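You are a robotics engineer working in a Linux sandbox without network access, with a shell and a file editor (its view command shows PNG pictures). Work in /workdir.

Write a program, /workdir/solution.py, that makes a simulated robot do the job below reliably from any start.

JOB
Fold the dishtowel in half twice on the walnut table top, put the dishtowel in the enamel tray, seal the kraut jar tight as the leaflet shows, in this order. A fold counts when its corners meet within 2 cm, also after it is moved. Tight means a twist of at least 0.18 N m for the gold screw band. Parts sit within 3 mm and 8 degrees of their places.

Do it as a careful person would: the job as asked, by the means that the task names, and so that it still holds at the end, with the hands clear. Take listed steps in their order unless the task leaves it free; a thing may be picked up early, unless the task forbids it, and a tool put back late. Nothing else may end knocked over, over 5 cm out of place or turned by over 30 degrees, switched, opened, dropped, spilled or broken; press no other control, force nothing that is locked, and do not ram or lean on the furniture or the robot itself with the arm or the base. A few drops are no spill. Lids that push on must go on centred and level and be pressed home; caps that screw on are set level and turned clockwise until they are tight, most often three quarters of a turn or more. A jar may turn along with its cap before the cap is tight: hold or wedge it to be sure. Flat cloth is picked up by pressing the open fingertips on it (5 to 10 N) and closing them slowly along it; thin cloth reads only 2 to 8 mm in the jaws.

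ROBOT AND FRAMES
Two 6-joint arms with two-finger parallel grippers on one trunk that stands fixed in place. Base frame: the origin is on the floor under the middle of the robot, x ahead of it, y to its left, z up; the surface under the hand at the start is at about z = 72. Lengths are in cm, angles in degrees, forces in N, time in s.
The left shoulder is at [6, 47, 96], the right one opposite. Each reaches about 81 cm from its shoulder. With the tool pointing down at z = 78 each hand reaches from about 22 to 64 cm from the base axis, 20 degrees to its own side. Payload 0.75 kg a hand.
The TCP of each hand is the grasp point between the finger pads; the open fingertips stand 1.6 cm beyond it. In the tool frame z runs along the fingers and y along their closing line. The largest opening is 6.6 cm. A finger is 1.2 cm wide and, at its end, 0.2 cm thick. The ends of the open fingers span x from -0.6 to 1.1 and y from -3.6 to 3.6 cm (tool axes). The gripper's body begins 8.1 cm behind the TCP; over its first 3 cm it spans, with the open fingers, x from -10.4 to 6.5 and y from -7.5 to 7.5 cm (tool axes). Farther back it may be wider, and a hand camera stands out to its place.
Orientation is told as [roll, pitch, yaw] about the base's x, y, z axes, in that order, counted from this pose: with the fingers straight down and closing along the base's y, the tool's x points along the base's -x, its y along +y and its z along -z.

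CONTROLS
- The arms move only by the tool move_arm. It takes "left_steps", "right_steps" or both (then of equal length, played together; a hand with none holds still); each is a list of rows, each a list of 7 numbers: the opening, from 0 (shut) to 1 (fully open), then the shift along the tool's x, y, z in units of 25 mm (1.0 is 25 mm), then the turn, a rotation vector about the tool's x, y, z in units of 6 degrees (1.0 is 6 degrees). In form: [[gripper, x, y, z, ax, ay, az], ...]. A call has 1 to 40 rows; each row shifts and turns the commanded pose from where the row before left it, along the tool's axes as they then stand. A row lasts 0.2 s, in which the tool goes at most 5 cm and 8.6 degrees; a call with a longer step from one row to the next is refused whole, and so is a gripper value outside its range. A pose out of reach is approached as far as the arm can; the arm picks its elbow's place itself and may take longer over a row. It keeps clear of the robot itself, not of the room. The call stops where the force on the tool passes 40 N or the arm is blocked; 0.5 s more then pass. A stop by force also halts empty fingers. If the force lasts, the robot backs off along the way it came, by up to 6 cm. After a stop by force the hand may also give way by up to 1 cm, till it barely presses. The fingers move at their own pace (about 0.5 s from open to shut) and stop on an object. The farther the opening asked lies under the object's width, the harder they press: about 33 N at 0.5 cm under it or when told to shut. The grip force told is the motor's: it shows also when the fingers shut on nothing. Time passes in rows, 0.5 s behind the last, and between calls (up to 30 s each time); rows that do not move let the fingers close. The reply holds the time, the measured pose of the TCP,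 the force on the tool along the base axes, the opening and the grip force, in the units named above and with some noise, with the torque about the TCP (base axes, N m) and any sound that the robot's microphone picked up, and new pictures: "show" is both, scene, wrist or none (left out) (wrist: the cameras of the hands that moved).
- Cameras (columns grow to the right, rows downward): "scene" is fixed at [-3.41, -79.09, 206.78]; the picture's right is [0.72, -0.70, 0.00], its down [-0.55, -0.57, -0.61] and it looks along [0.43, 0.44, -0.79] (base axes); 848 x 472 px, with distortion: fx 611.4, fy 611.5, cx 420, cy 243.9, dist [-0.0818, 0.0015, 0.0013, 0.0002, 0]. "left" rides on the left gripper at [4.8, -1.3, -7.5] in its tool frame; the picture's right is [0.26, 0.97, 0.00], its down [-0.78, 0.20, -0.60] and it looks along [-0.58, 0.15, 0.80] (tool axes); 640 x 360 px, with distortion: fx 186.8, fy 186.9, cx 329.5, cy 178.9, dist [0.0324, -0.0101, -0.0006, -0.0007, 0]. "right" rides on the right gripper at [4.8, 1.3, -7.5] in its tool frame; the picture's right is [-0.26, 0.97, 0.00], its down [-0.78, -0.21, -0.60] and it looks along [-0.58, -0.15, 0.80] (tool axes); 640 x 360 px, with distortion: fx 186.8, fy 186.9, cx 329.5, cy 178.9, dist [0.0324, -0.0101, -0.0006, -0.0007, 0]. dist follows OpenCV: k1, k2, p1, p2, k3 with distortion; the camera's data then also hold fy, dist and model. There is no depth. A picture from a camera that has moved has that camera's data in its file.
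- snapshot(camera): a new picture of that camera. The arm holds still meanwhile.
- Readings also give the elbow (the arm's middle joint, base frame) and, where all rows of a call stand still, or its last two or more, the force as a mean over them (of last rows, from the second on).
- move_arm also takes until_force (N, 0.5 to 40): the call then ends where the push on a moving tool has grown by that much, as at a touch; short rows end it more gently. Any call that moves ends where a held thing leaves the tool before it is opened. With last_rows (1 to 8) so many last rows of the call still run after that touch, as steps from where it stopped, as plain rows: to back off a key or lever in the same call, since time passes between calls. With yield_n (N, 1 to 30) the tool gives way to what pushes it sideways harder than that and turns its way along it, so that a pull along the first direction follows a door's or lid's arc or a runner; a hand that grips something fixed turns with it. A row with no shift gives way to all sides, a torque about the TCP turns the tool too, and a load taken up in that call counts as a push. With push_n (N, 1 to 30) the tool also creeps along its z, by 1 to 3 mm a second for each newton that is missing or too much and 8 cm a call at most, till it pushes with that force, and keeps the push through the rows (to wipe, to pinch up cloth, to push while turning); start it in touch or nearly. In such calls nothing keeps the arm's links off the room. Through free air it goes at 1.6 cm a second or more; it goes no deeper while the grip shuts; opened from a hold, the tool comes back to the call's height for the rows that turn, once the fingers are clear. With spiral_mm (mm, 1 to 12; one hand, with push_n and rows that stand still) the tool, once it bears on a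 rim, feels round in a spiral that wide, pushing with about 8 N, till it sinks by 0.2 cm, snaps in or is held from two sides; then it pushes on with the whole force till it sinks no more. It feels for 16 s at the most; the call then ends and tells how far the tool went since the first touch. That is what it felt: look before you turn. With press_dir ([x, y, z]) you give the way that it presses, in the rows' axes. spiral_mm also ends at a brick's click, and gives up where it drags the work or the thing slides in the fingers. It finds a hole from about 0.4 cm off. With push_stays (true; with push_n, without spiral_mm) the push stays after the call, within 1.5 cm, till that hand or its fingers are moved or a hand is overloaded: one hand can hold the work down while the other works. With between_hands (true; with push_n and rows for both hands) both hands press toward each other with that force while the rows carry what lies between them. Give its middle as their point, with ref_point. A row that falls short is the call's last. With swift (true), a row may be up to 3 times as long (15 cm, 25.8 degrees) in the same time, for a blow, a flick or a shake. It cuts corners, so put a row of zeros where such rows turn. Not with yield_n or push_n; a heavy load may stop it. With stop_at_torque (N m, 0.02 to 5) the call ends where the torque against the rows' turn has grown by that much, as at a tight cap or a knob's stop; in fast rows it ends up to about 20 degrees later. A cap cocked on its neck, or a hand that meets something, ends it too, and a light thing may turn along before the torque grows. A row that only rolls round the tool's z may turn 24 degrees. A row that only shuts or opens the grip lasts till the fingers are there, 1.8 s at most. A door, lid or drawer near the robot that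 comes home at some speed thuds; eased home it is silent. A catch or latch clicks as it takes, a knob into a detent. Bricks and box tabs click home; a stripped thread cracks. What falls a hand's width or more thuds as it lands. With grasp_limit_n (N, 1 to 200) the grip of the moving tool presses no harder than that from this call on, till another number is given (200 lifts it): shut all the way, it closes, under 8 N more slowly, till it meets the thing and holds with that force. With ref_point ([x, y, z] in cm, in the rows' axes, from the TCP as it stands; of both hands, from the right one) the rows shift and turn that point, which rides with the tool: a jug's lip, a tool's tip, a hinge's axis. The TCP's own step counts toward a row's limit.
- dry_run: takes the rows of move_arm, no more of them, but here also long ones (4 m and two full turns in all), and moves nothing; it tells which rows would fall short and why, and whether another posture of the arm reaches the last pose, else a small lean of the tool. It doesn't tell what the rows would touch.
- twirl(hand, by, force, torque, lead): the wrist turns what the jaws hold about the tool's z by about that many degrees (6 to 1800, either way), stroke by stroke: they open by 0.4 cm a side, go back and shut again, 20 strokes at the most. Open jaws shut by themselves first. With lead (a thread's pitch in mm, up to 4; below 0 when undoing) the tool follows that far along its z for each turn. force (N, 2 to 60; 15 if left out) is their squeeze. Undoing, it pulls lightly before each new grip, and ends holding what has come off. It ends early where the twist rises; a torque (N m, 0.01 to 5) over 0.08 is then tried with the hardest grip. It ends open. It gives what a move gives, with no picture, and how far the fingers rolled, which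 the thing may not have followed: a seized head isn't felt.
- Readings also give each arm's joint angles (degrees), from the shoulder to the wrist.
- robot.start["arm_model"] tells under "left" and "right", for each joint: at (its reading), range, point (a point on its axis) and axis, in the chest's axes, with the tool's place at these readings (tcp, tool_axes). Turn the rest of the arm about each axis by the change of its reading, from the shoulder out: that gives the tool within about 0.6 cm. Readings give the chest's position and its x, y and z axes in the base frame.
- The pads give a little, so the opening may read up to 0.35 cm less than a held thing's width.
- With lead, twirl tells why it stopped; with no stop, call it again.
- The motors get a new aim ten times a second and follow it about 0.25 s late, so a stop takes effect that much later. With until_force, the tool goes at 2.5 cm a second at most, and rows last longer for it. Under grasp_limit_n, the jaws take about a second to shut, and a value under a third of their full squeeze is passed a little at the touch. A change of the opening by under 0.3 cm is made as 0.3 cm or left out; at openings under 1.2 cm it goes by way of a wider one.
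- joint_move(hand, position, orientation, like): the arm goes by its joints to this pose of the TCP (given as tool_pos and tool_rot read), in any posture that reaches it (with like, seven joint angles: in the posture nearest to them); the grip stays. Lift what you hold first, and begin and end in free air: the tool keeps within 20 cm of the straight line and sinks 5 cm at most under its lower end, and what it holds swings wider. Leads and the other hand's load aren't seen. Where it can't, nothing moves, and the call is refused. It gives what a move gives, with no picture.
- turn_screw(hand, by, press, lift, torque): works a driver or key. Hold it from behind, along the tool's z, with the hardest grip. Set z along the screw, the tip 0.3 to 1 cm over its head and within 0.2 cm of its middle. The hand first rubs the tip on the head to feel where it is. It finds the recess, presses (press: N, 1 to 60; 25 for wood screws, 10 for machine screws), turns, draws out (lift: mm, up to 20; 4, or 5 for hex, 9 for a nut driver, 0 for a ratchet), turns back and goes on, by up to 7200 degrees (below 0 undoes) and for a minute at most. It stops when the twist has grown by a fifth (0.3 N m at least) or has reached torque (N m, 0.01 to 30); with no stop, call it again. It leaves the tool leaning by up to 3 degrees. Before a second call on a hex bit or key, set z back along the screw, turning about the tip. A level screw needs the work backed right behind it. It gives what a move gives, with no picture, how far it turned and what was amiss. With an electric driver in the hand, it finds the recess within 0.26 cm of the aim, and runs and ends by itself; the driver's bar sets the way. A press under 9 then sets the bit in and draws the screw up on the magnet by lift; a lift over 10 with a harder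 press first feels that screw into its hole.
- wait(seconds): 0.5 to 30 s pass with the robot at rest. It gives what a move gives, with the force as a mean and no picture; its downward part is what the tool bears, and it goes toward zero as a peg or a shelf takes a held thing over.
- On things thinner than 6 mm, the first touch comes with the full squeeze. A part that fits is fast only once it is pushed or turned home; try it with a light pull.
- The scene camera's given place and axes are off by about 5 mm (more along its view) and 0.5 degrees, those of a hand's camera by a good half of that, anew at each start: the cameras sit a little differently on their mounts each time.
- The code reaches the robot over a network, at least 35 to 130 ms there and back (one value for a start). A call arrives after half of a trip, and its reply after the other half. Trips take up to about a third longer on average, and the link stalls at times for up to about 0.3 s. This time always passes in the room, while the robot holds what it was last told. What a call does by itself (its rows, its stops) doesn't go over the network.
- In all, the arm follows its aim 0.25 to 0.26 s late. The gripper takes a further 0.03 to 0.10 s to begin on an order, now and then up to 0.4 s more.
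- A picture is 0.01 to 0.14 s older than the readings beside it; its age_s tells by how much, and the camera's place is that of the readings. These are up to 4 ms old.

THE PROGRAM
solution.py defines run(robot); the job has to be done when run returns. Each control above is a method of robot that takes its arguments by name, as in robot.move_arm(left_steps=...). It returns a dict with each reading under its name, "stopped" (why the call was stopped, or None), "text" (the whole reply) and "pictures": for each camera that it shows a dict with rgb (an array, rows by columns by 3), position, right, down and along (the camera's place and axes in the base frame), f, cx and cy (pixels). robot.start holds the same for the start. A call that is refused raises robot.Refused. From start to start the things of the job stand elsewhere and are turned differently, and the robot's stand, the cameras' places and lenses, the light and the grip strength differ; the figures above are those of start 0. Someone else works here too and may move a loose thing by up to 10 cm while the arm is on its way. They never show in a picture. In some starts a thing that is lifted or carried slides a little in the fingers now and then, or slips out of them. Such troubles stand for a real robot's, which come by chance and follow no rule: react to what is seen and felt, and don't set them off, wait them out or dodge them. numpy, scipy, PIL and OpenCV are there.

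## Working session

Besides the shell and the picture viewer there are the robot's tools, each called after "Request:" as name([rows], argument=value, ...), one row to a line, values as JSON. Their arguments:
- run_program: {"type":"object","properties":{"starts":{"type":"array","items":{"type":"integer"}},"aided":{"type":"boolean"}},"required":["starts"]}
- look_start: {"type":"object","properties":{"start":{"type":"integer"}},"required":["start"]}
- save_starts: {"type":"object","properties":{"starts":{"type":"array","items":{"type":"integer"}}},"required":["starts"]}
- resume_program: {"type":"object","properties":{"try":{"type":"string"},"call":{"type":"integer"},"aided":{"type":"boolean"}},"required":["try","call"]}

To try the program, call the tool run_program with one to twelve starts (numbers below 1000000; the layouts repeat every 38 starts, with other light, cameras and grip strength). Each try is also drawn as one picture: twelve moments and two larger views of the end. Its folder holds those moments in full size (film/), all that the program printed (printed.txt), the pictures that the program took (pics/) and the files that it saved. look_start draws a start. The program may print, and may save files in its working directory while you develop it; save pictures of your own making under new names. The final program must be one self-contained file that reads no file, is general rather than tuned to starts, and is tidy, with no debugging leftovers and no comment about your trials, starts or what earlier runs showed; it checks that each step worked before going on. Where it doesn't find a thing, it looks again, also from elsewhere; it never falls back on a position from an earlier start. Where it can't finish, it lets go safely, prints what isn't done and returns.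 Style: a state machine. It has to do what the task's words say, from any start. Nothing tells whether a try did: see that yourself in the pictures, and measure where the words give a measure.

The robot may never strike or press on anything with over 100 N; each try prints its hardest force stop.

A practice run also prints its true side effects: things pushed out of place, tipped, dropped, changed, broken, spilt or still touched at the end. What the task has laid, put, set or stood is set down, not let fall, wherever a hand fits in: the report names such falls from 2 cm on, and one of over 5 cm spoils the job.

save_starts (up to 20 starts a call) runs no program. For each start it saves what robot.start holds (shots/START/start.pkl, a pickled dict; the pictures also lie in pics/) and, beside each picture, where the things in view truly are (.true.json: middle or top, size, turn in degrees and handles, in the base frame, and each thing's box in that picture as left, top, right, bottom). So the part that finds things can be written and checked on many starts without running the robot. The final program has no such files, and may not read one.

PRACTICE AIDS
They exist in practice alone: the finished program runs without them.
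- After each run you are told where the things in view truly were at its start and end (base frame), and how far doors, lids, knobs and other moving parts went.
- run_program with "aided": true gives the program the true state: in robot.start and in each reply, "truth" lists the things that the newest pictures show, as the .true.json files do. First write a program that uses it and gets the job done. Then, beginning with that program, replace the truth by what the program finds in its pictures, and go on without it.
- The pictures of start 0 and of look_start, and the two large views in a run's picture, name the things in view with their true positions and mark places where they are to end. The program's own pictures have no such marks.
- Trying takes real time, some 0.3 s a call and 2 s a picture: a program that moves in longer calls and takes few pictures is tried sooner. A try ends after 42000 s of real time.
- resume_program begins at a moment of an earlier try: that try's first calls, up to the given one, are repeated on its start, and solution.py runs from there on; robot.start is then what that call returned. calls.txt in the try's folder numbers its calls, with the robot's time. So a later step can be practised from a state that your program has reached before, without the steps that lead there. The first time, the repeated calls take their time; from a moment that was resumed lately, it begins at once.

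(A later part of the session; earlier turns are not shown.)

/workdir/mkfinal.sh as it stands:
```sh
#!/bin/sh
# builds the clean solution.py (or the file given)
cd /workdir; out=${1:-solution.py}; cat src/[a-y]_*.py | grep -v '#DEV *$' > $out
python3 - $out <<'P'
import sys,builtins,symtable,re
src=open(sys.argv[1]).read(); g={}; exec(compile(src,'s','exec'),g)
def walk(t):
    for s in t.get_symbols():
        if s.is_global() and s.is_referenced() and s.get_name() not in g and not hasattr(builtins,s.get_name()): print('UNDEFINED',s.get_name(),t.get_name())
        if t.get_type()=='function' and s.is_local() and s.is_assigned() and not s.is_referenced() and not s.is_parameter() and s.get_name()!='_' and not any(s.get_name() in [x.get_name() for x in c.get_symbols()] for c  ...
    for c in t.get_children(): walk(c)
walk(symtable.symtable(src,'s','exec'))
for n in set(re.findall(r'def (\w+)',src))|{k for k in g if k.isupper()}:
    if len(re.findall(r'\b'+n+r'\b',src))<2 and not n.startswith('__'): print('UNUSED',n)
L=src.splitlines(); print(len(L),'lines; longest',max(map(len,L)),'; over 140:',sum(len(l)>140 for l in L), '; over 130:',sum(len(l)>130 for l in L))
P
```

```bash
cd /workdir; grep -h TRIAL runs/047_start3/log.txt runs/047_start5/log.txt; python3 dev/fa.py 047; cat src/h_towel.py
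```

```text
[26 t55] TRIAL 0 2.5 14 0 dz 0.01 -0.05 -0.04 f -0.3 14.4 w 2.42 2.34 z [72.0, 72.4] [73.9, 74.3] 0 bz -0.21
[37 t71] TRIAL 0 8 14 0 dz -0.01 -0.05 -0.05 f -0.5 21.3 w 4.7 1.42 z [72.0, 72.4] [72.0, 72.4] 0 bz -0.2
[48 t88] TRIAL 30 8 14 0 dz 0.11 0.06 0.12 f -0.7 22.7 w 3.54 2.34 z [72.0, 72.4] [73.9, 74.3] 0 bz -0.19
[58 t103] TRIAL 0 8 200 1 dz 0.01 -0.04 -0.04 f -1.1 20.1 w 4.46 4.66 z [72.0, 72.4] [72.0, 72.4] 0 bz -0.2
[69 t118] TRIAL 30 8 200 1 dz 0.1 0.06 0.09 f 1.6 20.3 w 4.51 4.54 z [72.0, 72.4] [72.0, 72.4] 0 bz -0.18
[79 t133] TRIAL 0 4 14 2 dz 0.03 -0.04 -0.05 f -1.5 14.2 w 0.42 0.42 z [72.0, 72.4] [74.0, 74.4] 0 bz -0.21
[91 t151] TRIAL 30 4 14 2 dz 0.1 0.07 0.08 f 3.0 16.7 w 0.29 0.3 z [72.0, 72.4] [73.4, 73.9] 1 bz -0.2
[103 t173] TRIAL 0 14 14 0 dz -0.02 -0.07 -0.08 f -1.9 24.2 w 6.0 2.48 z [72.0, 72.4] [72.0, 72.4] 0 bz -0.2
[114 t189] TRIAL 30 2.5 14 0 dz 0.1 0.1 0.05 f 3.1 20.6 w 3.81 2.32 z [72.0, 72.4] [73.3, 73.8] 1 bz -0.19
[29 t62] TRIAL 0 8 7 0 dz 0.18 0.13 0.12 f 8.7 32.8 w 6.16 3.58 z [72.0, 72.4] [72.0, 72.4] 0 bz 0.11
[40 t80] TRIAL 20 5 14 0 dz 0.26 0.23 0.23 f 9.9 27.8 w 5.96 3.38 z [72.0, 72.4] [72.0, 72.4] 0 bz 0.08
[51 t96] TRIAL 0 5 200 1 dz 0.16 0.13 0.11 f 4.1 23.2 w 4.72 4.6 z [72.0, 72.4] [72.0, 72.4] 0 bz 0.09
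[62 t119] TRIAL -20 8 14 0 dz 0.05 0.01 0.02 f -0.4 19.1 w 4.16 0.0 z [72.0, 72.4] [72.0, 72.4] 0 bz 0.12
[73 t138] TRIAL 20 14 25 0 dz 0.28 0.23 0.28 f 3.7 36.2 w 6.24 0.0 z [72.0, 72.4] [72.0, 72.4] 0 bz 0.08
[84 t152] TRIAL 0 2 200 2 dz 0.16 0.15 0.14 f 4.5 19.0 w 0.38 0.36 z [72.0, 72.5] [73.7, 74.2] 0 bz 0.12
[96 t170] TRIAL 0 5 14 0 dz 0.19 0.13 0.14 f 1.0 23.3 w 4.82 2.06 z [72.0, 72.4] [72.0, 72.4] 0 bz 0.11
[107 t184] TRIAL 20 5 200 1 dz 0.24 0.25 0.28 f 13.7 6.9 w 4.52 4.48 z [72.0, 72.4] [72.0, 72.4] 0 bz 0.08
[118 t200] TRIAL 0 2.5 14 0 dz 0.17 0.15 0.13 f 2.0 18.1 w 4.44 1.36 z [72.0, 72.4] [72.0, 72.4] 0 bz 0.09
047 24  laid L [1.3 0.1] R [1.2 0.2] grip R [1.2 0.2] cor ['-1.7', '4.9'] lerr ['-0.49', '0.58'] | pk L [1.4 0.2] R [-0.4  0.1] flap [ 0.5 -0.2] 1.5 | end [0.2 0.2] 1.4
047 30  laid L [ 1.5 -0.1] R [1.1 0.3] grip R [0.7 0.3] cor ['-1.6', '4.8'] lerr ['-0.11', '-0.04'] | pk L [ 1.6 -0. ] R [-0.2  0.1] flap [0.2 0. ] 1.6 | end [-0.4  0.1] 1.2
047 32  laid L [ 1.4 -0.1] R [1.1 0.4] grip R [0.8 0.6] cor ['-1.4', '4.4'] lerr ['0.34', '0.15'] | pk L [ 1.4 -0.2] R [-0.2  0.3] flap [0.7 0. ] 1.7 | end [0.3 0.1] 1.5
047 49  laid L [1.5 0.5] R [1.1 0.5] grip R [0.6 0.4] cor ['-1.6', '4.5'] lerr ['-0.23', '0.15'] | pk L [1.6 0.4] R [-0.2  0.2] flap [-0.2  0.6] 1.6 | end [-0.4  0.8] 1.1
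047 51  laid L [1.5 0.1] R [1.3 0.3] grip R [0.7 0.4] cor ['-1.4', '4.1'] lerr ['-0.04', '-0.15'] | pk L [1.6 0. ] R [-0.4  0.4] flap [0.4 0.1] 1.5 | end [-0.2  0.2] 1.3
047 68  laid L [ 1.5 -0.2] R [1.1 0.4] grip R [0.4 0.3] cor ['-1.2', '3.'] lerr ['-0.45', '0.1'] | pk L [1.2 0.2] R [-0.4  0.7] flap [ 0.2 -0.2] 1.6 | end [-0.1 -0.2] 1.1
047 69  laid L [1.6 0.8] R [1.  0.6] grip R [0.6 0.1] cor ['-1.', '4.8'] lerr ['0.03', '0.81'] | pk L [1.6 0.8] R [-0.4  0.4] flap [0.4 0.3] 1.7 | end [-0.4  0.6] 1.3
047 70  laid L [ 1.8 -0.5] R [1.5 1.3] grip R [0.8 0.7] cor ['-0.6', '3.2'] lerr ['0.36', '-0.18'] | pk L [ 1.8 -0.6] R [-0.6  0.4] flap [ 0.1 -0.6] 1.9 | end [ 0.1 -0.6] 1.9
047 89  laid L [1.4 0.2] R [1.  0.5] grip R [0.4 0.3] cor ['-1.1', '2.6'] lerr ['-0.29', '-0.02'] | pk L [1.2 0.4] R [-0.3  0.3] flap [-0.  -0.2] 1.3 | end [-0.3 -0.2] 1.2
047 107 laid L [1.7 0.2] R [1.1 0.6] grip R [0.6 0.2] cor ['-0.9', '3.'] lerr ['-0.04', '0.47'] | pk L [1.8 0. ] R [-0.5  0.4] flap [ 0.6 -0.4] 1.9 | end [ 0.  -0.2] 1.5


# ---------------------------------------------------------------- the towel

LENGTH, WIDTH = 40.2, 29.8      # of the open towel
BREADTH = 14.5                  # of the strip that the first fold makes
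PINCH = 5.0                     # from the ends of the first crease to the hands that hold it
TUCK = 5.3                      # how much cloth they gather there
DEPTH = 2.4                     # how far a finger reaches under an edge
INSET = 5.5                     # from the corners to where the strip's end is held
OVERHANG = 4.5                  # of those corners beyond the fingers
HEM = WIDTH / 2 - 4             # from the open towel's middle line to where it is pulled by
SCOOP = 2.8                     # how far a finger reaches under the second crease
TRAIL = 33.5                    # from the hand that drags the strip to its other end
PERK = 10                       # how far the left hand tips the first crease up while it hangs
SLIDE_ROLL, LAND_ROLL, SCOOP_ROLL, CLASP_ROLL = 46, 35, 42, 56      # how far the right hand is rolled over

# The way of the finger under the strip: distance from the open edge, depth under the end, and swing of the hand.
ROUND_THE_CORNER = ((12.1, 2.2, 5), (11.7, 2, 30), (11.1, 1.8, 55), (10.3, 1.8, 75), (9.3, 1.8, 87))
# The way of the hand that leaves the packet in the tray: place along the packet, height, roll and opening.
OUT_OF_THE_TRAY = ((-0.8, 1.8, 12, 1.5), (-0.8, 1.8, 12, 3.5), (-2.1, 3.5, 25, 3.5), (-3.8, 5, 25, 3.5), (-3.8, 9, 10, JAWS))


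def level(v):
    return np.asarray(v, float) * (1, 1, 0)


def above(point, height):
    return at_height(point, TABLE + height)


def tip_way(point, heading, roll=0.0, tilt=0.0, opening=0.0):
    """The pose, and the opening, at which the lower fingertip is at a point."""
    axes = tool_axes(heading, 0, roll) @ turn(-Y * tilt)
    tip = axes @ (0, -np.sign(roll) * opening / 2, FINGER) - UP * max(0.6 * axes[2, 0], -1.1 * axes[2, 0])
    return point - tip, axes, opening


def lower_tip(arm):
    """Where the lower fingertip of a hand is that is rolled over to its left."""
    position, axes = arm.pose
    return position + axes @ (0, -arm.width / 2, FINGER)


def eased(arm, way):
    """A pose turned about its fingertips as little as brings it within reach."""
    tip = way[0] + FINGER * way[1][:, 2]
    for lean in range(0, 31, 3):
        axes = turn(np.cross(unit(level(tip - arm.shoulder)), UP) * lean) @ way[1]
        if arm.stretch(tip - FINGER * axes[:, 2], axes) > 3.2:
            break
    return tip - FINGER * axes[:, 2], axes, *way[2:]


def pressing(way, force):
    return *way, -UP * force


def edge_points(views, start, end, reach, height, count=30):
    """Points of the towel's outline near a stretch that has the towel on its left."""
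    steps = np.arange(-reach - 0.6, reach + 0.6, 0.1)
    points = np.linspace(above(start, height), above(end, height), count)[:, None] + steps[:, None] * unit(np.cross(end - start, UP))
    towel, seen = from_above(views, points, "towel")
    signs = (2 * towel - 1) * (seen > 0.02)
    last = np.clip(np.cumsum(signs, 1).argmax(1), 5, len(steps) - 7)
    around = np.take_along_axis(signs, last[:, None] + np.arange(-5, 7), 1)
    return level(points[np.arange(len(points)), last][(around[:, :6].mean(1) > 0.4) & (around[:, 6:].mean(1) < -0.4)])


def towel_edge(views, start, end, reach=3.0, height=0.2, count=30):
    """Point and direction of the straight line that most of those points lie on."""
    points = edge_points(views, start, end, reach, height, count)
    if len(points) < 7:
        raise Trouble("an edge of the towel is not where it should be")
    a, b = points[np.array(np.triu_indices(len(points), 3))]
    misses = np.abs(np.sum((points - a[:, None]) * unit(np.cross(b - a, UP))[:, None], -1))
    points = points[misses[np.minimum(misses, 0.4).sum(1).argmin()] < 0.4]
    along = np.linalg.svd(points - points.mean(0))[2][0]
    return points.mean(0), unit(along) * np.sign(along @ (end - start))


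def crossing(first, second):
    return first[0] + first[1] * np.cross(second[0] - first[0], second[1])[2] / np.cross(first[1], second[1])[2]


class Patch:
    """A rectangle on the table. Its length runs along its heading; the towel's open edge is on its left."""

    def __init__(self, middle, heading, length, breadth):
        self.middle, self.heading, self.length, self.breadth = level(middle), heading, length, breadth
        self.along, self.across = toward(heading), toward(heading + 90)

    def at(self, along, across=0.0):
        return self.middle + along * self.along + across * self.across

    def corners(self):
        return [self.at(a * self.length / 2, b * self.breadth / 2) for a, b in ((-1, -1), (1, -1), (1, 1), (-1, 1))]

    def points(self):
        spread = grid((-0.5, -0.5), (0.51, 0.51), 1 / 12, 0).reshape(-1, 3) * (self.length, self.breadth, 0)
        return above(self.middle, 0.7) + spread @ turn(UP * self.heading).T

    def sides(self, trim=0.08):
        corners = self.corners()
        return [(a + trim * (b - a), b + trim * (a - b)) for a, b in zip(corners, np.roll(corners, -1, 0))]

    def fitted(self, views, heights):
        """The rectangle nearest to the towel's outline, whose sides lie at these heights."""
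        edges = [towel_edge(views, *side, 3, height) for side, height in zip(self.sides(), heights)]
        a, b, c, d = (crossing(edges[k - 1], edges[k]) for k in range(4))
        along = unit(b - a + c - d)
        return Patch((a + b + c + d) / 4, bearing(along), norm(b - a + c - d) / 2, np.cross(along, d - a + c - b)[2] / 2)

    def placed(self, views):
        """The same rectangle, shifted and turned onto the towel's outline."""
        patch, sides = self, [edge_points(views, *side, 3, 0.2) for side in self.sides()]
        points, side = np.vstack(sides), np.repeat(range(4), [len(side) for side in sides])
        lengthwise, sign = side % 2 == 0, np.array([-1, 1, 1, -1])[side]
        for scale in (3, 2, 1, 0.6, 0.4, 0.4):
            along, across = (points - patch.middle) @ patch.along, (points - patch.middle) @ patch.across
            misses = np.where(lengthwise, across - sign * self.breadth / 2, along - sign * self.length / 2)
            rows = np.c_[~lengthwise, lengthwise, lengthwise * np.radians(along)]
            weighted = rows.T / (1 + (misses / scale) ** 2)
            change = np.linalg.solve(weighted @ rows + 0.01 * np.eye(3), weighted @ misses)
            patch = Patch(patch.at(*change[:2]), patch.heading + change[2], self.length, self.breadth)
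        if np.bincount(side[np.abs(misses) < 0.8], minlength=4).min() < 5:
            raise Trouble("the towel is not where it was")
        return patch


class Folder:
    """Folds the towel twice and lays it in the tray.

    Both hands pinch up the towel's middle line and lay the doubled sheet down as a strip. The right
    hand slides a finger round to the strip's end and turns that end over onto the other. It then
    takes the packet by the second crease and draws it over the tray's rim.
    """

    def __init__(self, handler):
        self.handler, self.rig, self.scene = handler, handler.rig, handler.scene
        self.left, self.right = self.rig.arms
        self.patch = None                           # the towel, strip or packet, as it lies
        self.near = self.strip = self.laid = None   # where the towel, the strip and the packet are to lie
        self.tipped = {}                            # the tilts of the hands on the first crease
        self.inset = INSET

    def clearance(self, patch, overhang=1.5):
        """How far a patch is from the nearest thing, or from hanging over the table's edge."""
        points = patch.points()
        self.scene.forget_hand()
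        return min(self.scene.gaps(points).min(), points[:, 0].min() - self.scene.near_edge + overhang)

    def fits(self, arm, way):
        return arm.stretch(*way[:2]) > 3 and self.scene.room(way[:2], way[2]) >= 0 and arm.reaches(*way[:2])

    def rolled_way(self, point, heading, roll, opening=0.0):
        """As tip_way for the right hand, with as much of the roll as its reach and the tray allow."""
        ways = [tip_way(point, heading, roll * share, 0, opening) for share in np.linspace(1, 0.05, 20)]
        body = hand_points(round(opening, 1))[0]
        body = body[body[:, 2] < -1]
        for way in ways:
            if self.right.stretch(*way[:2]) > 4.2 and self.scene.boxes["tray"].distance(body @ way[1].T + way[0]).min() > 0.4:
                return way
        return eased(self.right, ways[-1])

    def least_tilt(self, arm, point, heading, opening):
        """How far a hand has to be tipped, for reach and room, with both fingertips at a point; or None."""
        for tilt in (*range(0, 44, 3), -4, -8):
            way = tip_way(above(point, 0.3), heading, 0, tilt, opening)
            if arm.stretch(*way[:2]) > 3.6 and self.fits(arm, way):
                return tilt
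        return None

    def look_down(self, arm, spot, distance=24, steep=10, heading=None):
        return self.handler.look_at(arm, above(spot, 0), distance, steep, bearing(spot - arm.shoulder) if heading is None else heading)

    def find(self, views):
        middle, axes, contrast = find_rectangle(views, "towel", (WIDTH, LENGTH), TABLE, ((14, -50), (82, 45)))
        if contrast < 0.5:
            raise Trouble("the towel is not to be seen lying open")
        self.patch = Patch(middle, bearing(axes[:, 1]), LENGTH, WIDTH).placed(views).placed(views)

    def leans_on(self, body, views):
        """Whether the towel is drawn back from a body that stands within its outline, so that it rests against it."""
        towel, points = self.patch, grid(body.middle - 3.5, body.middle + 3.5, 0.25, TABLE + 0.1).reshape(-1, 3)
        within = np.abs((points - towel.middle) @ np.c_[towel.along, towel.across]) < (LENGTH / 2 - 0.8, WIDTH / 2 - 0.8)
        points, bare = points[within.all(1) & (body.distance(points) > 0.5)], 0
        for view in views * bool(len(points)):
            likeness, seen = from_above([view], points, "towel")
            hidden = body.hides(points, view.eye) | body.moved(UP * 0.4).hides(points, view.eye)
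            bare += np.count_nonzero((likeness < 0.15) & (seen > 0.02) & ~hidden)
        return bare > 15

    # Planning the folds

    def holds(self, patch, offset=0.0):
        """For each hand its point on a line along the patch, and its heading."""
        return {arm: (patch.at(side * (LENGTH / 2 - PINCH), offset), patch.heading - 90 - 90 * side)
                for arm, side in ((self.left, 1), (self.right, -1))}

    def tilts(self, patch, offset=0.0, opening=TUCK):
        """How each hand has to be tipped to stand on a line along the patch; or None."""
        self.scene.forget_hand()
        tilts = {arm: self.least_tilt(arm, *hold, opening) for arm, hold in self.holds(patch, offset).items()}
        return None if None in tilts.values() else tilts

    def pinch_place(self):
        """Where the towel is best pulled to, for both hands to stand upright on its middle line; or None."""
        start, options = self.patch, []
        for back, aside in itertools.product(range(0, 15, 2), range(-6, 7, 2)):
            goal, way = (Patch(start.middle + share * np.array([-back, aside, 0]), start.heading, LENGTH, WIDTH) for share in (1, 0.5))
< truncated lines 241-369 >
...25), 2)) #DEV
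            if np.mean(towel[seen > 0.02] > 0.25) < 0.48:
                raise Trouble("an end of the towel has turned up")

    def crease_ways(self, middle, heading, height, roll=0.0):
        """For both hands the pose that holds the first crease taut over a line.

        In the air the left hand tips the crease's end up: drooping, it would tuck the lower corner under.
        """
        line, ways = Patch(middle, heading, 0, 0), {}
        for arm, (point, facing) in self.holds(line).items():
            perk = PERK * (arm is self.left and height > 5)
            point = above(point + (0.35 + 0.035 * perk) * unit(point - line.middle), height)
            ways[arm] = eased(arm, tip_way(point, facing, roll * np.sign(arm.shoulder[1]), self.tipped[arm] - perk))
        return ways

    def move_both(self, stages, **options):
        self.rig.move({arm: [stage[arm] for stage in stages] for arm in self.rig.arms}, free=False, **options)
        if min(arm.width for arm in self.rig.arms) < 0.1:
            raise Trouble("the towel has slipped out")

    def lay_strip(self):
        """Lift the pinched line till the sheet hangs doubled, and lay the sheet down away from the robot."""
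        tip = self.right.goal[0] + FINGER * self.right.goal[1][:, 2]
        start = Patch(tip + (LENGTH / 2 - PINCH) * self.patch.along, self.patch.heading, 0, 0)
        strip, hang = self.strip, WIDTH / 2 - 2
        way, turning = strip.at(0, BREADTH / 2 + 3.6) - start.middle, strip.heading - start.heading
        self.move_both([self.crease_ways(start.middle, start.heading, height) for height in (4, hang / 2, hang + 2)], speed=9)
        self.move_both([self.crease_ways(start.middle + way * share, start.heading + turning * share, hang + height, -10 * share)
                        for share, height in ((0.2, 4), (0.7, 4), (1, 2))], speed=10, still=3)
        laying = (-3.6, hang + 1.2, -10), (-0.6, hang - 1.8, -10), (3.4, hang - 4.5, 0), (11.3, 3, 0), (13.3, 0.8, 0)
        self.move_both([self.crease_ways(strip.at(0, BREADTH / 2 - inset), strip.heading, height, roll) for inset, height, roll in laying],
                       speed=8)
        self.patch = strip
        note(self, 'laid') #DEV
        breadths = self.to_edge([self.rig.look(arm) for arm in self.rig.arms], strip.sides()[2])
        log('breadths', breadths) #DEV
        if np.abs(breadths - 13).max() > 2.5:
            raise Trouble("the doubled towel does not lie straight")

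    # The second fold

    def under_way(self, inset, depth, swung, opening=JAWS, height=0.4):
        """The right hand with a finger under the strip, this far from its open edge and from its right end."""
        point = self.patch.at(depth - LENGTH / 2, BREADTH / 2 - inset)
        return self.rolled_way(above(point, height), self.patch.heading - swung, SLIDE_ROLL, opening)

    def corner_inset(self):
        """How far the strip's corner is to the side of the lower fingertip."""
        view, offsets = self.rig.look(self.right), grid((-6, 0), (6, 10), 0.1, 0)
        towel, seen = from_above([view], above(lower_tip(self.right), 1.5) + offsets @ turn(UP * self.patch.heading).T, "towel")
        cloth = offsets[ndimage.binary_opening((towel > 0.5) & (seen > 0.02), iterations=3)]
        if len(cloth) < 400:
            raise Trouble("the strip's end is not at the fingers")
        log('corner', cloth[np.argmax(cloth @ (-0.8, 1, 0))][:2]) #DEV
        return cloth[np.argmax(cloth @ (-0.8, 1, 0)), 1]

    def get_under(self):
        """Open the right hand on the first crease so that one finger stays under it."""
        self.rig.move({self.right: [self.under_way(13.3, PINCH - 0.35, 0, 0)]}, speed=8, free=False)
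        self.rig.move({self.right: [self.under_way(13.3, PINCH - 0.35, 0)]}, speed=3, free=False, still=2, may_stop=True)
        log('roll', round(angle(self.right.goal[1][:, 2], -UP))) #DEV

    def get_under_again(self):
        self.handler.travel(self.right, self.under_way(17, PINCH, 0, height=3)[:2], JAWS)
        self.rig.move({self.right: [self.under_way(inset, PINCH, 0, height=0.3) for inset in (17, 13)]}, speed=4, free=False, may_stop=True)

    def take_end(self):
        """Work the finger that is under the crease round to the strip's end, and grip there."""
        rig, left, right, inset = self.rig, self.left, self.right, INSET
        rig.move({right: [self.under_way(*ROUND_THE_CORNER[0])]}, speed=5, free=False)
        rig.move({right: [self.under_way(*step) for step in ROUND_THE_CORNER[1:]]}, speed=7, free=False)
        rig.move({right: [self.under_way(inset + 1, 1.8, 90), self.under_way(inset, DEPTH, 90)]}, speed=5, free=False)
        while (seen := self.corner_inset()) > OVERHANG + 0.9 and inset > 0:
            inset -= seen - OVERHANG
            rig.move({right: [self.under_way(inset, DEPTH, 90)]}, speed=4, free=False, still=1)
        corner = lower_tip(right) + self.patch.across * (seen - 0.2)
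        note(self, 'slid') #DEV
        rig.move({right: [self.under_way(inset, DEPTH, 90, JAWS * share) for share in (0.66, 0.33, 0)]},
                 speed=3, free=False, still=3, may_stop=True)
        if rig.stopped:
            rig.grip([right], 0, 0)
        if right.width < 0.15:
            raise Trouble("the strip's end is not in the fingers")
        self.inset = (corner - lower_tip(right)) @ self.patch.across
        rig.grip([left], 1.5, 3)
        rig.move({left: [raised(left.goal, 1.5), eased(left, raised(left.goal, 4)), eased(left, (*raised(left.goal, 8), JAWS))]}, speed=10)
        note(self, 'gripped') #DEV

    def left_end(self, end):
        """The corner at the strip's left end, as the left hand's camera finds it near a point."""
        along, across = self.patch.along, self.patch.across
        corner = end + across * BREADTH / 2
        for distance, steep in ((22, 30), (28, 15)):
            views = [self.look_down(self.left, end - 2 * along + 3 * across, distance, steep, -70)]
            with contextlib.suppress(Trouble):
                return crossing(towel_edge(views, corner - 1.5 * along, corner - 13 * along, 4),
                                towel_edge(views, corner - 12 * across, corner - 1.5 * across, 5))
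        raise Trouble("the strip's left end is not to be seen")

    def turn_over(self):
        """Drag the strip toward the right hand, then lay the held end on the other."""
        rig, arm, strip = self.rig, self.right, self.patch
        start, end = level(arm.goal[0] + FINGER * arm.goal[1][:, 2]), self.second_place(strip)[1]
        far = start + strip.along * ((end - start) @ strip.along - TRAIL)
        rig.move({arm: [tip_way(above(point, height), strip.heading - 90, roll) for point, height, roll
                        in ((start + 2 * strip.along, 6, 30), ((start + far) / 2 + 2 * strip.along, 12, 28), (far, 15, 25))]}, speed=10)
        corner = self.left_end(end)
        note(self, 'dragged'); true_left(self, corner, strip.heading) #DEV
        self.handler.park(self.left)
        target = corner - (DEPTH - 0.2) * strip.along - (self.inset + 0.4) * strip.across
        heading = bearing(target - far)
        along, flap = toward(heading), LENGTH / 2 - DEPTH - 1
        log('landing', target, heading, self.landing_roll(target + DEPTH * along, heading)) #DEV

        def way(share):
            point = above(target - along * flap * (1 - share), 1.0 + (flap - 0.6) * (1 - share ** 1.2) ** (1 / 1.2))
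            return self.rolled_way(point, heading - 90, -min(LAND_ROLL, 75 * share))

        upright = tip_way(above(target - along * (flap + 7), flap + 0.8), heading - 90, 15)
        rig.move({arm: [upright] + [way(share) for share in (0, 0.15, 0.3, 0.45)]}, speed=9)
        note(self, 'swung') #DEV
        rig.move({arm: [way(share) for share in (0.6, 0.75, 0.87, 0.95, 1)]}, speed=7, free=False, still=1, may_stop=True)
        note(self, 'landed', rig.look(arm)) #DEV
        if arm.width < 0.1:
            raise Trouble("the strip's end has slipped out")
        leaving = (0, 1, 1, 1.2), (0, 1, 1, 2.5), (DEPTH + 0.7, 1.2, 1, 2.5), (DEPTH + 1, 7, 0.5, JAWS)
        rig.move({arm: [self.rolled_way(above(target + along * out, height), heading - 90, -LAND_ROLL * share, opening)
                        for out, height, share, opening in leaving]}, speed=5, free=False)
        self.patch = Patch(corner - 10 * along - toward(heading + 90) * BREADTH / 2, heading, LENGTH / 2, BREADTH)

    def find_packet(self, floor=0.0):
        """Measure the packet, near where it should be."""
        packet, views = self.patch, []
        for distance, spin in ((22, 0), (28, 45)):
            views.append(self.look_down(self.right, packet.at(-3, 2), distance, 10, bearing(packet.middle - self.right.shoulder) + spin))
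            note(self, 'packet') #DEV
            if spin:
                area = packet.middle - 30, packet.middle + 30
                middle, axes, _ = find_rectangle(views, "towel", (LENGTH / 2, BREADTH), TABLE + 0.6, area)
                packet = Patch(middle, packet.heading + wrap(bearing(axes[:, 0]) - packet.heading, 180), LENGTH / 2, BREADTH)
            with contextlib.suppress(Trouble):
                self.patch = packet.fitted(views, np.add((1, 0.3, 0.3, 1.2), floor))
                note(self, 'fitted') #DEV
                return self.patch
        raise Trouble("the folded towel is not to be seen")

    # Into the tray

    def scoop_way(self, packet, depth, height=0.3, opening=6.0, roll=SCOOP_ROLL):
        """The right hand with a finger this far under the second crease."""
        return self.rolled_way(above(packet.at(depth - packet.length / 2), height), packet.heading - 90, roll, opening)

    def shove_tilt(self, packet):
        return self.least_tilt(self.right, packet.at(-2), packet.heading - 90, 5.0)

    def tray_way(self, along, height, roll, opening=0.0, skew=0.0):
        """The right hand on the line of the packet's place in the tray, counted from where it lays the crease."""
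        point = self.laid.at(SCOOP - self.laid.length / 2 + along)
        return self.rolled_way(above(point, height), self.laid.heading + skew - 90, roll, opening)

    def plan_entry(self):
        """A place beside the tray from which the packet can be drawn in, and its place in the tray."""
        tray, packet, options = self.scene.boxes["tray"], self.patch, []
        side, trail = bearing(tray.axes[:, 1] * np.sign(tray.axes[1, 1])), packet.length / 2 - SCOOP
        self.scene.forget_hand()
        for (swung, aside), skew in itertools.product(((0, 0), (0, 1.5), (0, 3), (70, 0), (80, 0), (90, 0)), range(0, 51, 10)):
            middle = tray.middle + aside * toward(side + 90) + 2 * bool(swung) * toward(side + swung)
            laid = Patch(middle, side + swung, packet.length, BREADTH)
            heading = laid.heading + skew * np.sign(90 - laid.heading)
            for away in range(26, 38):
                stage = Patch(laid.at(away - trail) + trail * toward(heading), heading, packet.length, packet.breadth)
                start = tip_way(above(stage.at(-2.8 - stage.length / 2), 0.3), heading - 90, SCOOP_ROLL - 6, 0, 6.0)
                if (gap := self.clearance(stage, 2)) > 0.5 and self.scene.room(start[:2], 6.0) >= 0:
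                    cost = norm(stage.middle - packet.middle) + 0.2 * abs(heading - packet.heading) + 0.6 * skew
                    options.append((cost + 3 * max(3 - gap, 0) + (aside - 1.5) ** 2 / 2, stage, laid))
                    break
        for least_roll, (_, stage, laid) in itertools.product((33, 0), sorted(options, key=lambda option: option[0])):
            way = self.scoop_way(stage, SCOOP)
            if angle(way[1][:, 1], -UP) > 90 + least_roll and self.fits(self.right, way) and self.shove_tilt(stage) in range(-8, 30):
                return stage, laid
        raise Trouble("there is no room for the packet beside the tray")

    def shove(self, goal):
        """Press on the packet and slide it to another place."""
        rig, arm, packet = self.rig, self.right, self.patch
        tilt = max(self.shove_tilt(patch) or 0 for patch in (packet, goal))
        first, last = ([eased(arm, tip_way(above(patch.at(-2), height), patch.heading - 90, 0, tilt, 5.0)) for height in (7, 0.5)]
                       for patch in (packet, goal))
        log('shove', (goal.middle - packet.middle)[:2].round(), round(goal.heading - packet.heading), tilt) #DEV
        self.handler.travel(arm, first[0][:2], 5.0)
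        rig.move({arm: [first[1], pressing(first[1], 7), pressing(last[1], 7), last[1], last[0]]}, speed=6, free=False)
        self.patch = goal

    def bring_beside_tray(self):
        stage, self.laid = self.plan_entry()
        for _ in range(3):
            if norm(stage.middle - self.patch.middle) + 0.2 * abs(stage.heading - self.patch.heading) < 2:
                break
            self.shove(stage)
            self.find_packet()

    def scoop(self):
        rig, arm, packet = self.rig, self.right, self.patch
        self.handler.travel(arm, self.scoop_way(packet, -1.8, 3)[:2], 6.0)
        rig.move({arm: [self.scoop_way(packet, -1.8)]}, speed=4, still=1)
        rig.settle([arm], 0.1, 3)
        rig.move({arm: [self.scoop_way(packet, SCOOP - 0.8)]}, speed=4, free=False, still=1, may_stop=True)
        clasping = [self.scoop_way(packet, SCOOP - min(opening / 3, 0.8), 1.7, opening, CLASP_ROLL) for opening in (4.8, 3.6, 2.4, 1.2, 0)]
        rig.move({arm: clasping}, speed=2, free=False, still=3, may_stop=True)
        if rig.stopped:
            rig.grip([arm], 0, 0)
        note(self, 'taken', rig.look(arm)) #DEV
        if arm.width < 0.2:
            raise Trouble("the packet is not in the fingers")

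    def drag_in(self):
        """Draw the packet by its crease over the tray's rim until its corners are down, and let go."""
        rig, arm, packet, laid = self.rig, self.right, self.patch, self.laid
        away, skew = (packet.at(-packet.length / 2) - laid.at(-laid.length / 2)) @ laid.along, packet.heading - laid.heading
        log('tray', round(laid.heading), round(away), round(skew), round(angle(arm.goal[1][:, 2], -UP))) #DEV
        rig.move({arm: [self.scoop_way(packet, SCOOP, 3, 0)]
                  + [self.tray_way(along, 6, 35, 0, skew * np.exp((along - away) / 10)) for along in np.linspace(away - 2, 8.4, 4)]},
                 speed=6, free=False)
        note(self, 'hanging') #DEV
        rig.move({arm: [self.tray_way(*step) for step in ((0, 4.5, 30), (-3, 4.2, 25))]}, speed=6, free=False)
        note(self, 'over') #DEV
        rig.move({arm: [self.tray_way(*step) for step in ((-1.5, 3, 18), (-0.8, 1.8, 12))]}, speed=5, free=False, still=1)
        self.patch = laid
        rig.move({arm: [self.tray_way(*step) for step in OUT_OF_THE_TRAY]}, speed=6, free=False)

    def in_tray(self):
        tray = self.scene.boxes["tray"]
        return bool(np.all(np.abs((self.patch.points() - tray.middle) @ tray.axes)[:, :2] < tray.half[:2] + 2.5))
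```

```bash
cd /workdir; cat dev/harness.py dev/z2.py; diff <(grep -v '#DEV' src/h_towel.py) bak_045/h_towel.py | head -50
```

```text
# ================================================================ DEV HARNESS
import os, pickle, time, traceback
np.set_printoptions(precision=2, suppress=True, linewidth=200)
START = int(os.getcwd().split("start")[-1].split("_")[0]) if "start" in os.getcwd() else -1
LOGF = open('log.txt', 'w') if START >= 0 else None
NAMES=dict(weight='stoneware pickle weight',gasket='orange jar gasket',lid='white airlock lid',band='gold screw band',bung='black rubber bung',chamber='clear airlock chamber',bell='green airlock bell',cap='red airlock cap',jar='kraut jar',board='airlock parts board',tray='enamel tray',towel='dishtowel',leaflet='kraut jar leaflet',table='walnut table top')
class Tap:
    def __init__(s, r): s.r = r; s.start = r.start; s.Refused = r.Refused; s.log = [('start', {}, r.start, None)]; s.last = r.start; s.T = {}; s.rig = None; s.up(r.start); s.kept = []
    def up(s, r):
        for t in r.get('truth') or []: s.T[t['name']] = t
    def __getattr__(s, n):
        def f(**k):
            r = getattr(s.r, n)(**k); s.up(r)
            s.log.append((n, k, r, [(a.aim.copy(), a.goal, a.band.copy()) for a in s.rig.arms] if s.rig else None))
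            if 'time_s' in r: s.last = r
            if r.get('stopped'): log('   STOP', r['stopped'][:150])
            for key in r:
                if 'out of reach' in key: log('   SHORT', key[:10], str(r[key])[:200])
                if any(w in key for w in ('sound', 'heard', 'click', 'microphone')): log('   SOUND', key, r[key])
            return r
        return f
TAP = None
class Saver(pickle.Pickler):
    def persistent_id(s,o):
        if isinstance(o,Tap): return 'tap'
        if isinstance(o,View): return 'view'
        if isinstance(o,type) and globals().get(o.__name__) is o: return 'c'+o.__name__
class Loader(pickle.Unpickler):
    def persistent_load(s,k): return TAP if k=='tap' else None if k=='view' else globals()[k[1:]]
def log(*a):
    if a and a[0]=='STATE' and LOGF and hasattr(TAP,'job'):
        os.makedirs('st',exist_ok=True)
        with open(f'st/{len(TAP.log)-1}_{a[1]}.pkl','wb') as f: Saver(f).dump((TAP.job,TAP.T))
    if LOGF: print(f"[{len(TAP.log)-1} t{TAP.last['time_s']:.0f}]" if TAP else '', *a, file=LOGF, flush=True)
def describe(b):
    t = TAP.T.get(NAMES.get(b.name))
    return f"{b.name} {b.middle.round(1)} lean {b.lean:.0f} m{b.merit:.2f}" + (f" err {b.middle - t['centre']} T{t['tilt']}" if t else '')
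def true_offset(n):
    t, j = TAP.T.get(NAMES[n]), TAP.T.get('kraut jar')
    return t and j and f"{np.subtract(t['centre'], j['centre'])[:2]} z{t['foot_top_z'][0] - 72:.1f} T{t['tilt']}"
def keep(sealer, views, base):
    h = sealer.handler
    TAP.kept.append((len(TAP.log) - 1, sealer.part, base.name, [(v.arm.name, v.eye.copy()) for v in views], {n: (b.foot, b.axis) for n, b in h.scene.bodies.items()}, h.load and (h.held().foot, h.held().axis)))
def cached_calibration(rig, force=False):
    f = f'/workdir/dev/cal/{START}.v2'
    if os.path.exists(f) and not force:
        cal, features, tray = pickle.load(open(f, 'rb')); views = []
        for a, c in zip(rig.arms, cal): a.offsets, a.sag, a.mount, a.white = c
    else:
        views = survey(rig); features = calibrate(rig.arms, views)
        for a in rig.arms: balance_white(a, views)
        s = Scene(); s.add_tray(views); tray = s.boxes['tray']; tray = tray.middle, tray.half * 2, tray.axes
        pickle.dump(([(a.offsets, a.sag, a.mount, a.white) for a in rig.arms], features, tray), open(f, 'wb'))
    pickle.dump([(a.offsets, a.sag, a.mount) for a in rig.arms], open('cal.pkl', 'wb'))
    for a in rig.arms: a.goal = a.pose
    scene = Scene(); scene.boxes |= find_leaflet(features); scene.boxes['tray'] = Tray(*tray)
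    return scene, views
def run(robot):
    global TAP
    TAP = Tap(robot)
    try: experiment(TAP)
    except Exception: log(traceback.format_exc()); print(traceback.format_exc()[-80:])
    finally: pickle.dump(TAP.log, open('log.pkl', 'wb')); pickle.dump(TAP.kept, open('kept.pkl', 'wb'))
def new_rig(tap):
    tap.rig = Rig(tap); return tap.rig
POP={}
def moved(f):
    k=[k for k in TAP.kept if k[1]=='flat'][-1]; d=-(corners()-k[3])@f.patch.across; log('true near',d[[0,1]].round(1),'far',-d[[3,2]].round(1),[a.width for a in f.rig.arms])
def corners(): return np.array(TAP.T['dishtowel']['own_corners'])
def spread():
    C=corners(); return np.round([norm(C[i]-C[j]) for i,j in((0,3),(1,2),(0,1),(3,2),(0,2),(1,3))],1)
def note(f,tag,views=None):
    p=f.patch; C=corners(); H=np.array(TAP.T['dishtowel']['corners']); m=(C[0]+C[3])/2
    TAP.kept.append((len(TAP.log)-1,tag,(p.middle,p.heading,p.length,p.breadth),C,H))
    if tag=='flat': return log(tag,'err',(p.middle-C.mean(0))[:2],round(p.heading-bearing(C[0]-C[1]+C[3]-C[2]),1),round(p.length,1),round(p.breadth,1))
    if tag=='fitted': return log(tag,p.middle[:2],round(p.heading),round(p.length,1),round(p.breadth,1),'corners at',np.array([(C.mean(0)-p.middle)@p.along,(C.mean(0)-p.middle)@p.across]),H.tolist())
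    if tag in('laid','pinned','slid','gripped','released','before','spun','raised','wall'): return log(tag,spread()[:2],' '.join(f"c{i}({(C[i]-p.middle)@p.along:+.1f},{(C[i]-p.middle)@p.across:+.1f},{C[i,2]-72:.1f})" for i in(0,3,2,1)))
    log(tag,'REL',' '.join(f"c{i}({(C[i]-m)@p.along:+.1f},{(C[i]-m)@p.across:+.1f})" for i in(0,3,2,1)),'max',spread().max(),'z',(C[[0,3,2,1],2]-72).round(1).tolist(),'top',TAP.T['dishtowel']['top_z'],'m',m[:2].round(1).tolist(),'w',TAP.rig.right.width)
def true_left(f,c,hd):
    C=corners(); t=level(C[0]+C[3])/2+.65*toward(hd); log('left corner err',round((c-t)@toward(hd),2),round((c-t)@toward(hd+90),2),'heading',round(hd,1)); return c if c.any() else t
def true_scene(scene):
    T=TAP.T; scene.near_edge=T[NAMES['table']]['top'][0]-34.5
    for k in ['jar']+PARTS:
        if t:=T.get(NAMES[k]):
            b=Body(k,np.zeros(3),turn(UP*t['yaw']*1.7)@turn(X*t['tilt']*(t['tilt']>5))@UP); scene.bodies[k]=b.moved(np.array(t['centre'])-b.middle).resting(t['foot_top_z'][0] if t['tilt']<30 else 72)
    if t:=T.get(NAMES['board']): scene.boxes['board']=Box(at_height(t.get('centre',t.get('top')),72),(19.4,8.4,2),turn(UP*(t['yaw']+90)))

def dump_towel(job):
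    rig,h=job.rig,job.handler; R=rig.right; C=corners()
    for a in rig.arms: job.free_hand(a)
    h.park(rig.left); c=np.array(TAP.T['dishtowel']['centre']); tray=h.scene.boxes['tray'].middle
    if c[1]<-24: return h.park(R)
    p=at_height(c+([-2,-14,0] if spread().max()>45 else [0,-3,0]),TABLE+.2+FINGER); p[0]=min(p[0],50); B=tool_axes(90,0)
    h.travel(R,(p+UP*3,B),6)
    for k in range(3):
        rig.move({R:[(p,B,6),(p,B,None,-UP*10)]},speed=5,free=False,still=1,may_stop=True); rig.grip([R],3,0,0); rig.move({R:[(p+UP*3,B)]},speed=6,free=False,may_stop=True)
        if R.width>.1: break
    q=np.array([min(tray[0],50),tray[1]-6,84]); rig.move({R:[(p+[0,-8,8],B),(q,B),(q+[0,-8,-2],B)]},free=False,may_stop=True); rig.grip([R],JAWS); h.park(R)
def on_trouble(job,state):
    if state==job.give_up and MODE=='full' and 'jar' in job.scene.bodies and not hasattr(job,'dumped') and TASKS[3]!=job.undone[0] and len(job.sealer.stack)==1 and job.sealer.axes is None:
        job.dumped=1; job.handler.set_aside(); dump_towel(job); job.undone=job.undone[-1:]; return job.place_jar
    return state
_survey,_parts,_jar,_towel=Job.survey,Job.find_parts,Job.place_jar,Job.find_towel
def cached(job):
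    if not os.path.exists(f'/workdir/dev/cal/{START}.v2') or START in FRESH:
        n=_survey(job); t=job.scene.boxes['tray']; pickle.dump([(a.offsets,a.sag,a.mount) for a in job.rig.arms],open('cal.pkl','wb')); return n
    job.scene.boxes=cached_calibration(job.rig)[0].boxes; job.scene.near_edge=TAP.T[NAMES['table']]['top'][0]-34.5
    return job.find_parts
def parts(job):
    if MODE!='cloth': _parts(job)
    else:
        true_scene(job.scene)
        for a in job.rig.arms: job.handler.park(a)
    if MODE=='seal': job.dumped=1; dump_towel(job); job.undone=job.undone[-1:]; return job.place_jar
    if job.views: return job.find_towel
    C=corners(); job.folder.patch=Patch(C.mean(0)+[.4,-.4,0],bearing(C[0]-C[1]+C[3]-C[2])-1,LENGTH,WIDTH)
    return job.look_for_towel if START in LOOK else job.make_room
def jar(job): return _jar(job) if MODE!='cloth' else None
Job.survey,Job.find_parts,Job.place_jar=cached,parts,jar
def experiment(tap):
    global MODE
    MODE=next((m for m,ss in MODES.items() if START in ss),'full')
    if START in PLAN: globals().update(zip(KEYS,PLAN[START])); log(PLAN[START])
    if globals().get('RESUME'):
        job,T=Loader(open('/workdir/runs/'+RESUME,'rb')).load(); tap.T=T|tap.T; job.views=[]; job.first=RESUME.split('/')[-1].split('_',1)[1][:-4]
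        tap.rig=job.rig; tap.job=job; return job.run()
    job=Job(tap); tap.rig=job.rig; tap.job=job; job.run()
11d10
< OVERHANG = 4.5                  # of those corners beyond the fingers
16,18c15
< SLIDE_ROLL, LAND_ROLL, SCOOP_ROLL, CLASP_ROLL = 46, 35, 42, 56      # how far the right hand is rolled over
< 
< # The way of the finger under the strip: distance from the open edge, depth under the end, and swing of the hand.
---
> SLIDE_ROLL, LAND_ROLL, SCOOP_ROLL = 46, 35, 42
20,21c17
< # The way of the hand that leaves the packet in the tray: place along the packet, height, roll and opening.
< OUT_OF_THE_TRAY = ((-0.8, 1.8, 12, 1.5), (-0.8, 1.8, 12, 3.5), (-2.1, 3.5, 25, 3.5), (-3.8, 5, 25, 3.5), (-3.8, 9, 10, JAWS))
---
> LONGER, HIGH, OVER, BACK, SKEW_COST, LEAD, LIFT, ROLL2 = 0.85, 6, 3.0, 0.8, 0.6, 0.8, 1.7, 56
253a250
>         if self.strip: log('plan', (self.near.middle - self.patch.middle)[:2], list(self.tilts(self.near).values()), self.strip.middle[:2], self.strip.heading, round(self.clearance(self.strip), 1), round(self.second_place(self.strip)[0])) #DEV
289a287
>             note(self, 'raised') #DEV
292a291
>         point = point + POP.get(arm.name, 0) * self.patch.across #DEV
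300a300
>         note(self, 'flat') #DEV
322a323
>         POP.clear(); moved(self) #DEV
328a330
>         log('hems near', near, 'far', far) #DEV
333a336,337
>             log('ridge', round(np.mean(towel[seen > 0.02] > 0.25), 2)) #DEV
>             if SHORT and view.arm is self.left: continue #DEV
363,365c367,368
<         laying = (-3.6, hang + 1.2, -10), (-0.6, hang - 1.8, -10), (3.4, hang - 4.5, 0), (11.3, 3, 0), (13.3, 0.8, 0)
<         self.move_both([self.crease_ways(strip.at(0, BREADTH / 2 - inset), strip.heading, height, roll) for inset, height, roll in laying],
<                        speed=8)
---
>         self.move_both([self.crease_ways(strip.at(0, BREADTH / 2 - inset), strip.heading, height, roll) for inset, height, roll
>                         in ((-3.6, hang + 1.2, -10), (-0.6, hang - 1.8, -10), (3.4, hang - 4.5, 0), (11.3, 3, 0), (13.3, 0.8, 0))], speed=8)
366a370
>         note(self, 'laid') #DEV
367a372
>         log('breadths', breadths) #DEV
384a390
>         log('corner', cloth[np.argmax(cloth @ (-0.8, 1, 0))][:2]) #DEV
390a397
>         log('roll', round(angle(self.right.goal[1][:, 2], -UP))) #DEV
402,403c409,410
<         while (seen := self.corner_inset()) > OVERHANG + 0.9 and inset > 0:
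<             inset -= seen - OVERHANG
---
>         while (seen := self.corner_inset()) > 5.4 and inset > 1.5:
>             inset -= seen - 4.5
405a413
```

```bash
cd /workdir; cat runs/046_start30/calls.txt | sed -n 15,75p | cut -c1-200; echo; cat runs/047_start30/calls.txt | sed -n 15,75p | cut -c1-200
```

```text
15 63.0 s move_arm
16 66.7 s move_arm
17 69.1 s move_arm
18 71.5 s move_arm
19 74.0 s move_arm
20 76.2 s move_arm
21 78.8 s move_arm
22 80.8 s move_arm
23 83.5 s move_arm
24 106.8 s move_arm
25 109.5 s move_arm
26 111.6 s move_arm
27 112.9 s move_arm
28 115.2 s move_arm
29 122.8 s move_arm
30 124.8 s move_arm
31 124.9 s snapshot
32 125.0 s snapshot
33 127.5 s move_arm
34 131.6 s move_arm
35 135.4 s move_arm
36 135.5 s snapshot
37 135.6 s snapshot
38 137.4 s move_arm
39 139.7 s move_arm
40 140.8 s move_arm
41 145.5 s move_arm
42 147.1 s move_arm
43 147.2 s snapshot
44 148.6 s move_arm
45 148.7 s snapshot
46 151.5 s move_arm
47 153.3 s move_arm
48 154.9 s move_arm
49 158.9 s move_arm
50 161.6 s move_arm
51 165.0 s move_arm
52 169.4 s move_arm
53 172.9 s move_arm
54 175.9 s move_arm
55 178.9 s move_arm
56 182.3 s move_arm
57 189.3 s move_arm
58 192.4 s move_arm
59 195.8 s move_arm
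60 197.7 s move_arm
61 198.8 s move_arm
62 200.1 s move_arm
63 201.9 s move_arm
64 206.3 s move_arm
65 212.5 s move_arm
66 215.3 s move_arm
67 217.2 s move_arm
68 220.2 s move_arm
69 222.6 s move_arm
70 224.8 s move_arm
71 228.5 s move_arm
72 231.9 s move_arm
73 235.2 s move_arm
74 236.5 s move_arm
75 237.9 s move_arm

15 62.9 s move_arm
16 66.5 s move_arm
17 69.0 s move_arm
18 71.5 s move_arm
19 73.9 s move_arm
20 76.2 s move_arm
21 78.9 s move_arm
22 80.9 s move_arm
23 83.5 s move_arm
24 104.3 s move_arm
25 107.0 s move_arm
26 109.1 s move_arm
27 110.5 s move_arm
28 111.7 s move_arm
29 113.9 s move_arm
30 121.7 s move_arm
31 123.7 s move_arm
32 123.8 s snapshot
33 123.9 s snapshot
34 126.3 s move_arm
35 130.4 s move_arm
36 134.2 s move_arm
37 134.3 s snapshot
38 134.4 s snapshot
39 136.2 s move_arm
40 138.4 s move_arm
41 139.8 s move_arm
42 144.4 s move_arm
43 146.1 s move_arm
44 146.1 s snapshot
45 148.6 s move_arm
46 150.2 s move_arm
47 151.8 s move_arm
48 155.8 s move_arm
49 158.5 s move_arm
50 161.9 s move_arm
51 166.4 s move_arm
52 169.8 s move_arm
53 169.9 s snapshot
54 172.9 s move_arm
55 175.7 s move_arm
56 179.0 s move_arm
57 185.8 s move_arm
58 188.8 s move_arm
59 192.3 s move_arm
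60 194.1 s move_arm
61 195.3 s move_arm
62 197.1 s move_arm
63 201.6 s move_arm
64 201.7 s snapshot
65 207.7 s move_arm
66 210.5 s move_arm
67 212.3 s move_arm
68 215.4 s move_arm
69 218.1 s move_arm
70 220.3 s move_arm
```

```bash
cd /workdir; cp solution.py /tmp/devsol.py; ./mkfinal.sh >/dev/null 2>&1; diff dev/sol_046.py solution.py | head -120; cp /tmp/devsol.py solution.py; for s in 30 32 51 69; do ls runs/046_start$s/pics/*.png | xargs -n1 basename | tr '\n' ' ' | cut -c 400-1100; echo; done
```

```text
1627a1628
> OVERHANG = 4.5                  # of those corners beyond the fingers
2018,2019c2019,2020
<         while (seen := self.corner_inset()) > 5.4 and inset > 1.5:
<             inset -= seen - 4.5
---
>         while (seen := self.corner_inset()) > OVERHANG + 0.9 and inset > 0:
>             inset -= seen - OVERHANG
2183c2184,2186
<         self.remedies = {
---
> 
>     def remedy(self, state):
>         return {
2195c2198
<         }
---
>         }.get(state, self.give_up)
2211c2214
<                 state = self.remedies.get(state, self.give_up) if self.troubles[self.step] <= MOST_TROUBLES else self.give_up
---
>                 state = self.remedy(state) if self.troubles[self.step] <= MOST_TROUBLES else self.give_up
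t.png 018_right.png 022_left.png 023_left.png 025_left.png 026_left.png 027_left.png 029_left.png 030_left.png 031_left.png 033_left.png 035_right.png 043_left.png 044_right.png 049_left.png 050_right.png 058_right.png 060_right.png 066_left.png 073_right.png 077_right.png 090_right.png 093_left.png 094_left.png 095_left.png 110_left.png 112_left.png 116_left.png 117_left.png 118_left.png 128_left.png 131_left.png 132_right.png 147_left.png 149_left.png 152_left.png 153_left.png 155_left.png 162_left.png 166_left.png 167_right.png 178_left.png 181_left.png 183_right.png 185_left.png 186_left.png 187_left.png 195_left.png 196_left.png 204_left.png 205_left.png 207_left.png 216_left.png 219_lef

t.png 018_right.png 022_left.png 023_left.png 025_left.png 026_left.png 027_left.png 029_left.png 030_left.png 031_left.png 035_left.png 036_left.png 038_left.png 048_left.png 049_left.png 060_left.png 062_right.png 068_left.png 069_right.png 074_left.png 075_right.png 082_right.png 084_right.png 090_left.png 096_right.png 100_right.png 113_right.png 115_left.png 116_left.png 117_left.png 119_left.png 120_left.png 128_left.png 129_left.png 137_left.png 152_left.png 154_left.png 157_left.png 159_left.png 160_left.png 168_left.png 172_left.png 173_right.png 174_left.png 176_left.png 179_left.png 180_right.png 194_left.png 196_left.png 200_left.png 201_left.png 202_left.png 211_left.png 217_left

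t.png 018_right.png 022_left.png 023_left.png 025_left.png 026_left.png 027_left.png 029_left.png 030_left.png 032_left.png 035_left.png 036_left.png 038_left.png 047_left.png 048_left.png 057_left.png 058_right.png 067_left.png 068_right.png 073_left.png 074_right.png 081_right.png 083_right.png 089_left.png 095_right.png 099_right.png 112_right.png 114_left.png 116_left.png 117_left.png 131_left.png 133_left.png 137_left.png 138_left.png 139_left.png 149_left.png 152_left.png 153_right.png 166_left.png 168_left.png 172_left.png 173_left.png 174_left.png 184_left.png 187_left.png 188_right.png 200_left.png 202_left.png 204_right.png 206_left.png 207_left.png 209_left.png 215_left.png 218_lef

t.png 018_right.png 022_left.png 023_left.png 025_left.png 026_left.png 027_left.png 029_left.png 030_left.png 032_left.png 035_left.png 036_left.png 043_left.png 044_right.png 053_left.png 054_right.png 059_left.png 060_right.png 067_right.png 070_right.png 076_left.png 082_right.png 086_right.png 099_right.png 102_left.png 103_left.png 104_left.png 120_left.png 122_left.png 125_left.png 127_left.png 128_left.png 137_left.png 140_left.png 141_right.png 142_left.png 144_left.png 148_left.png 149_right.png 162_left.png 164_left.png 167_left.png 168_left.png 170_left.png 176_left.png 180_left.png 181_right.png 190_left.png 192_left.png 194_right.png 197_left.png 198_left.png 199_left.png 205_le
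```

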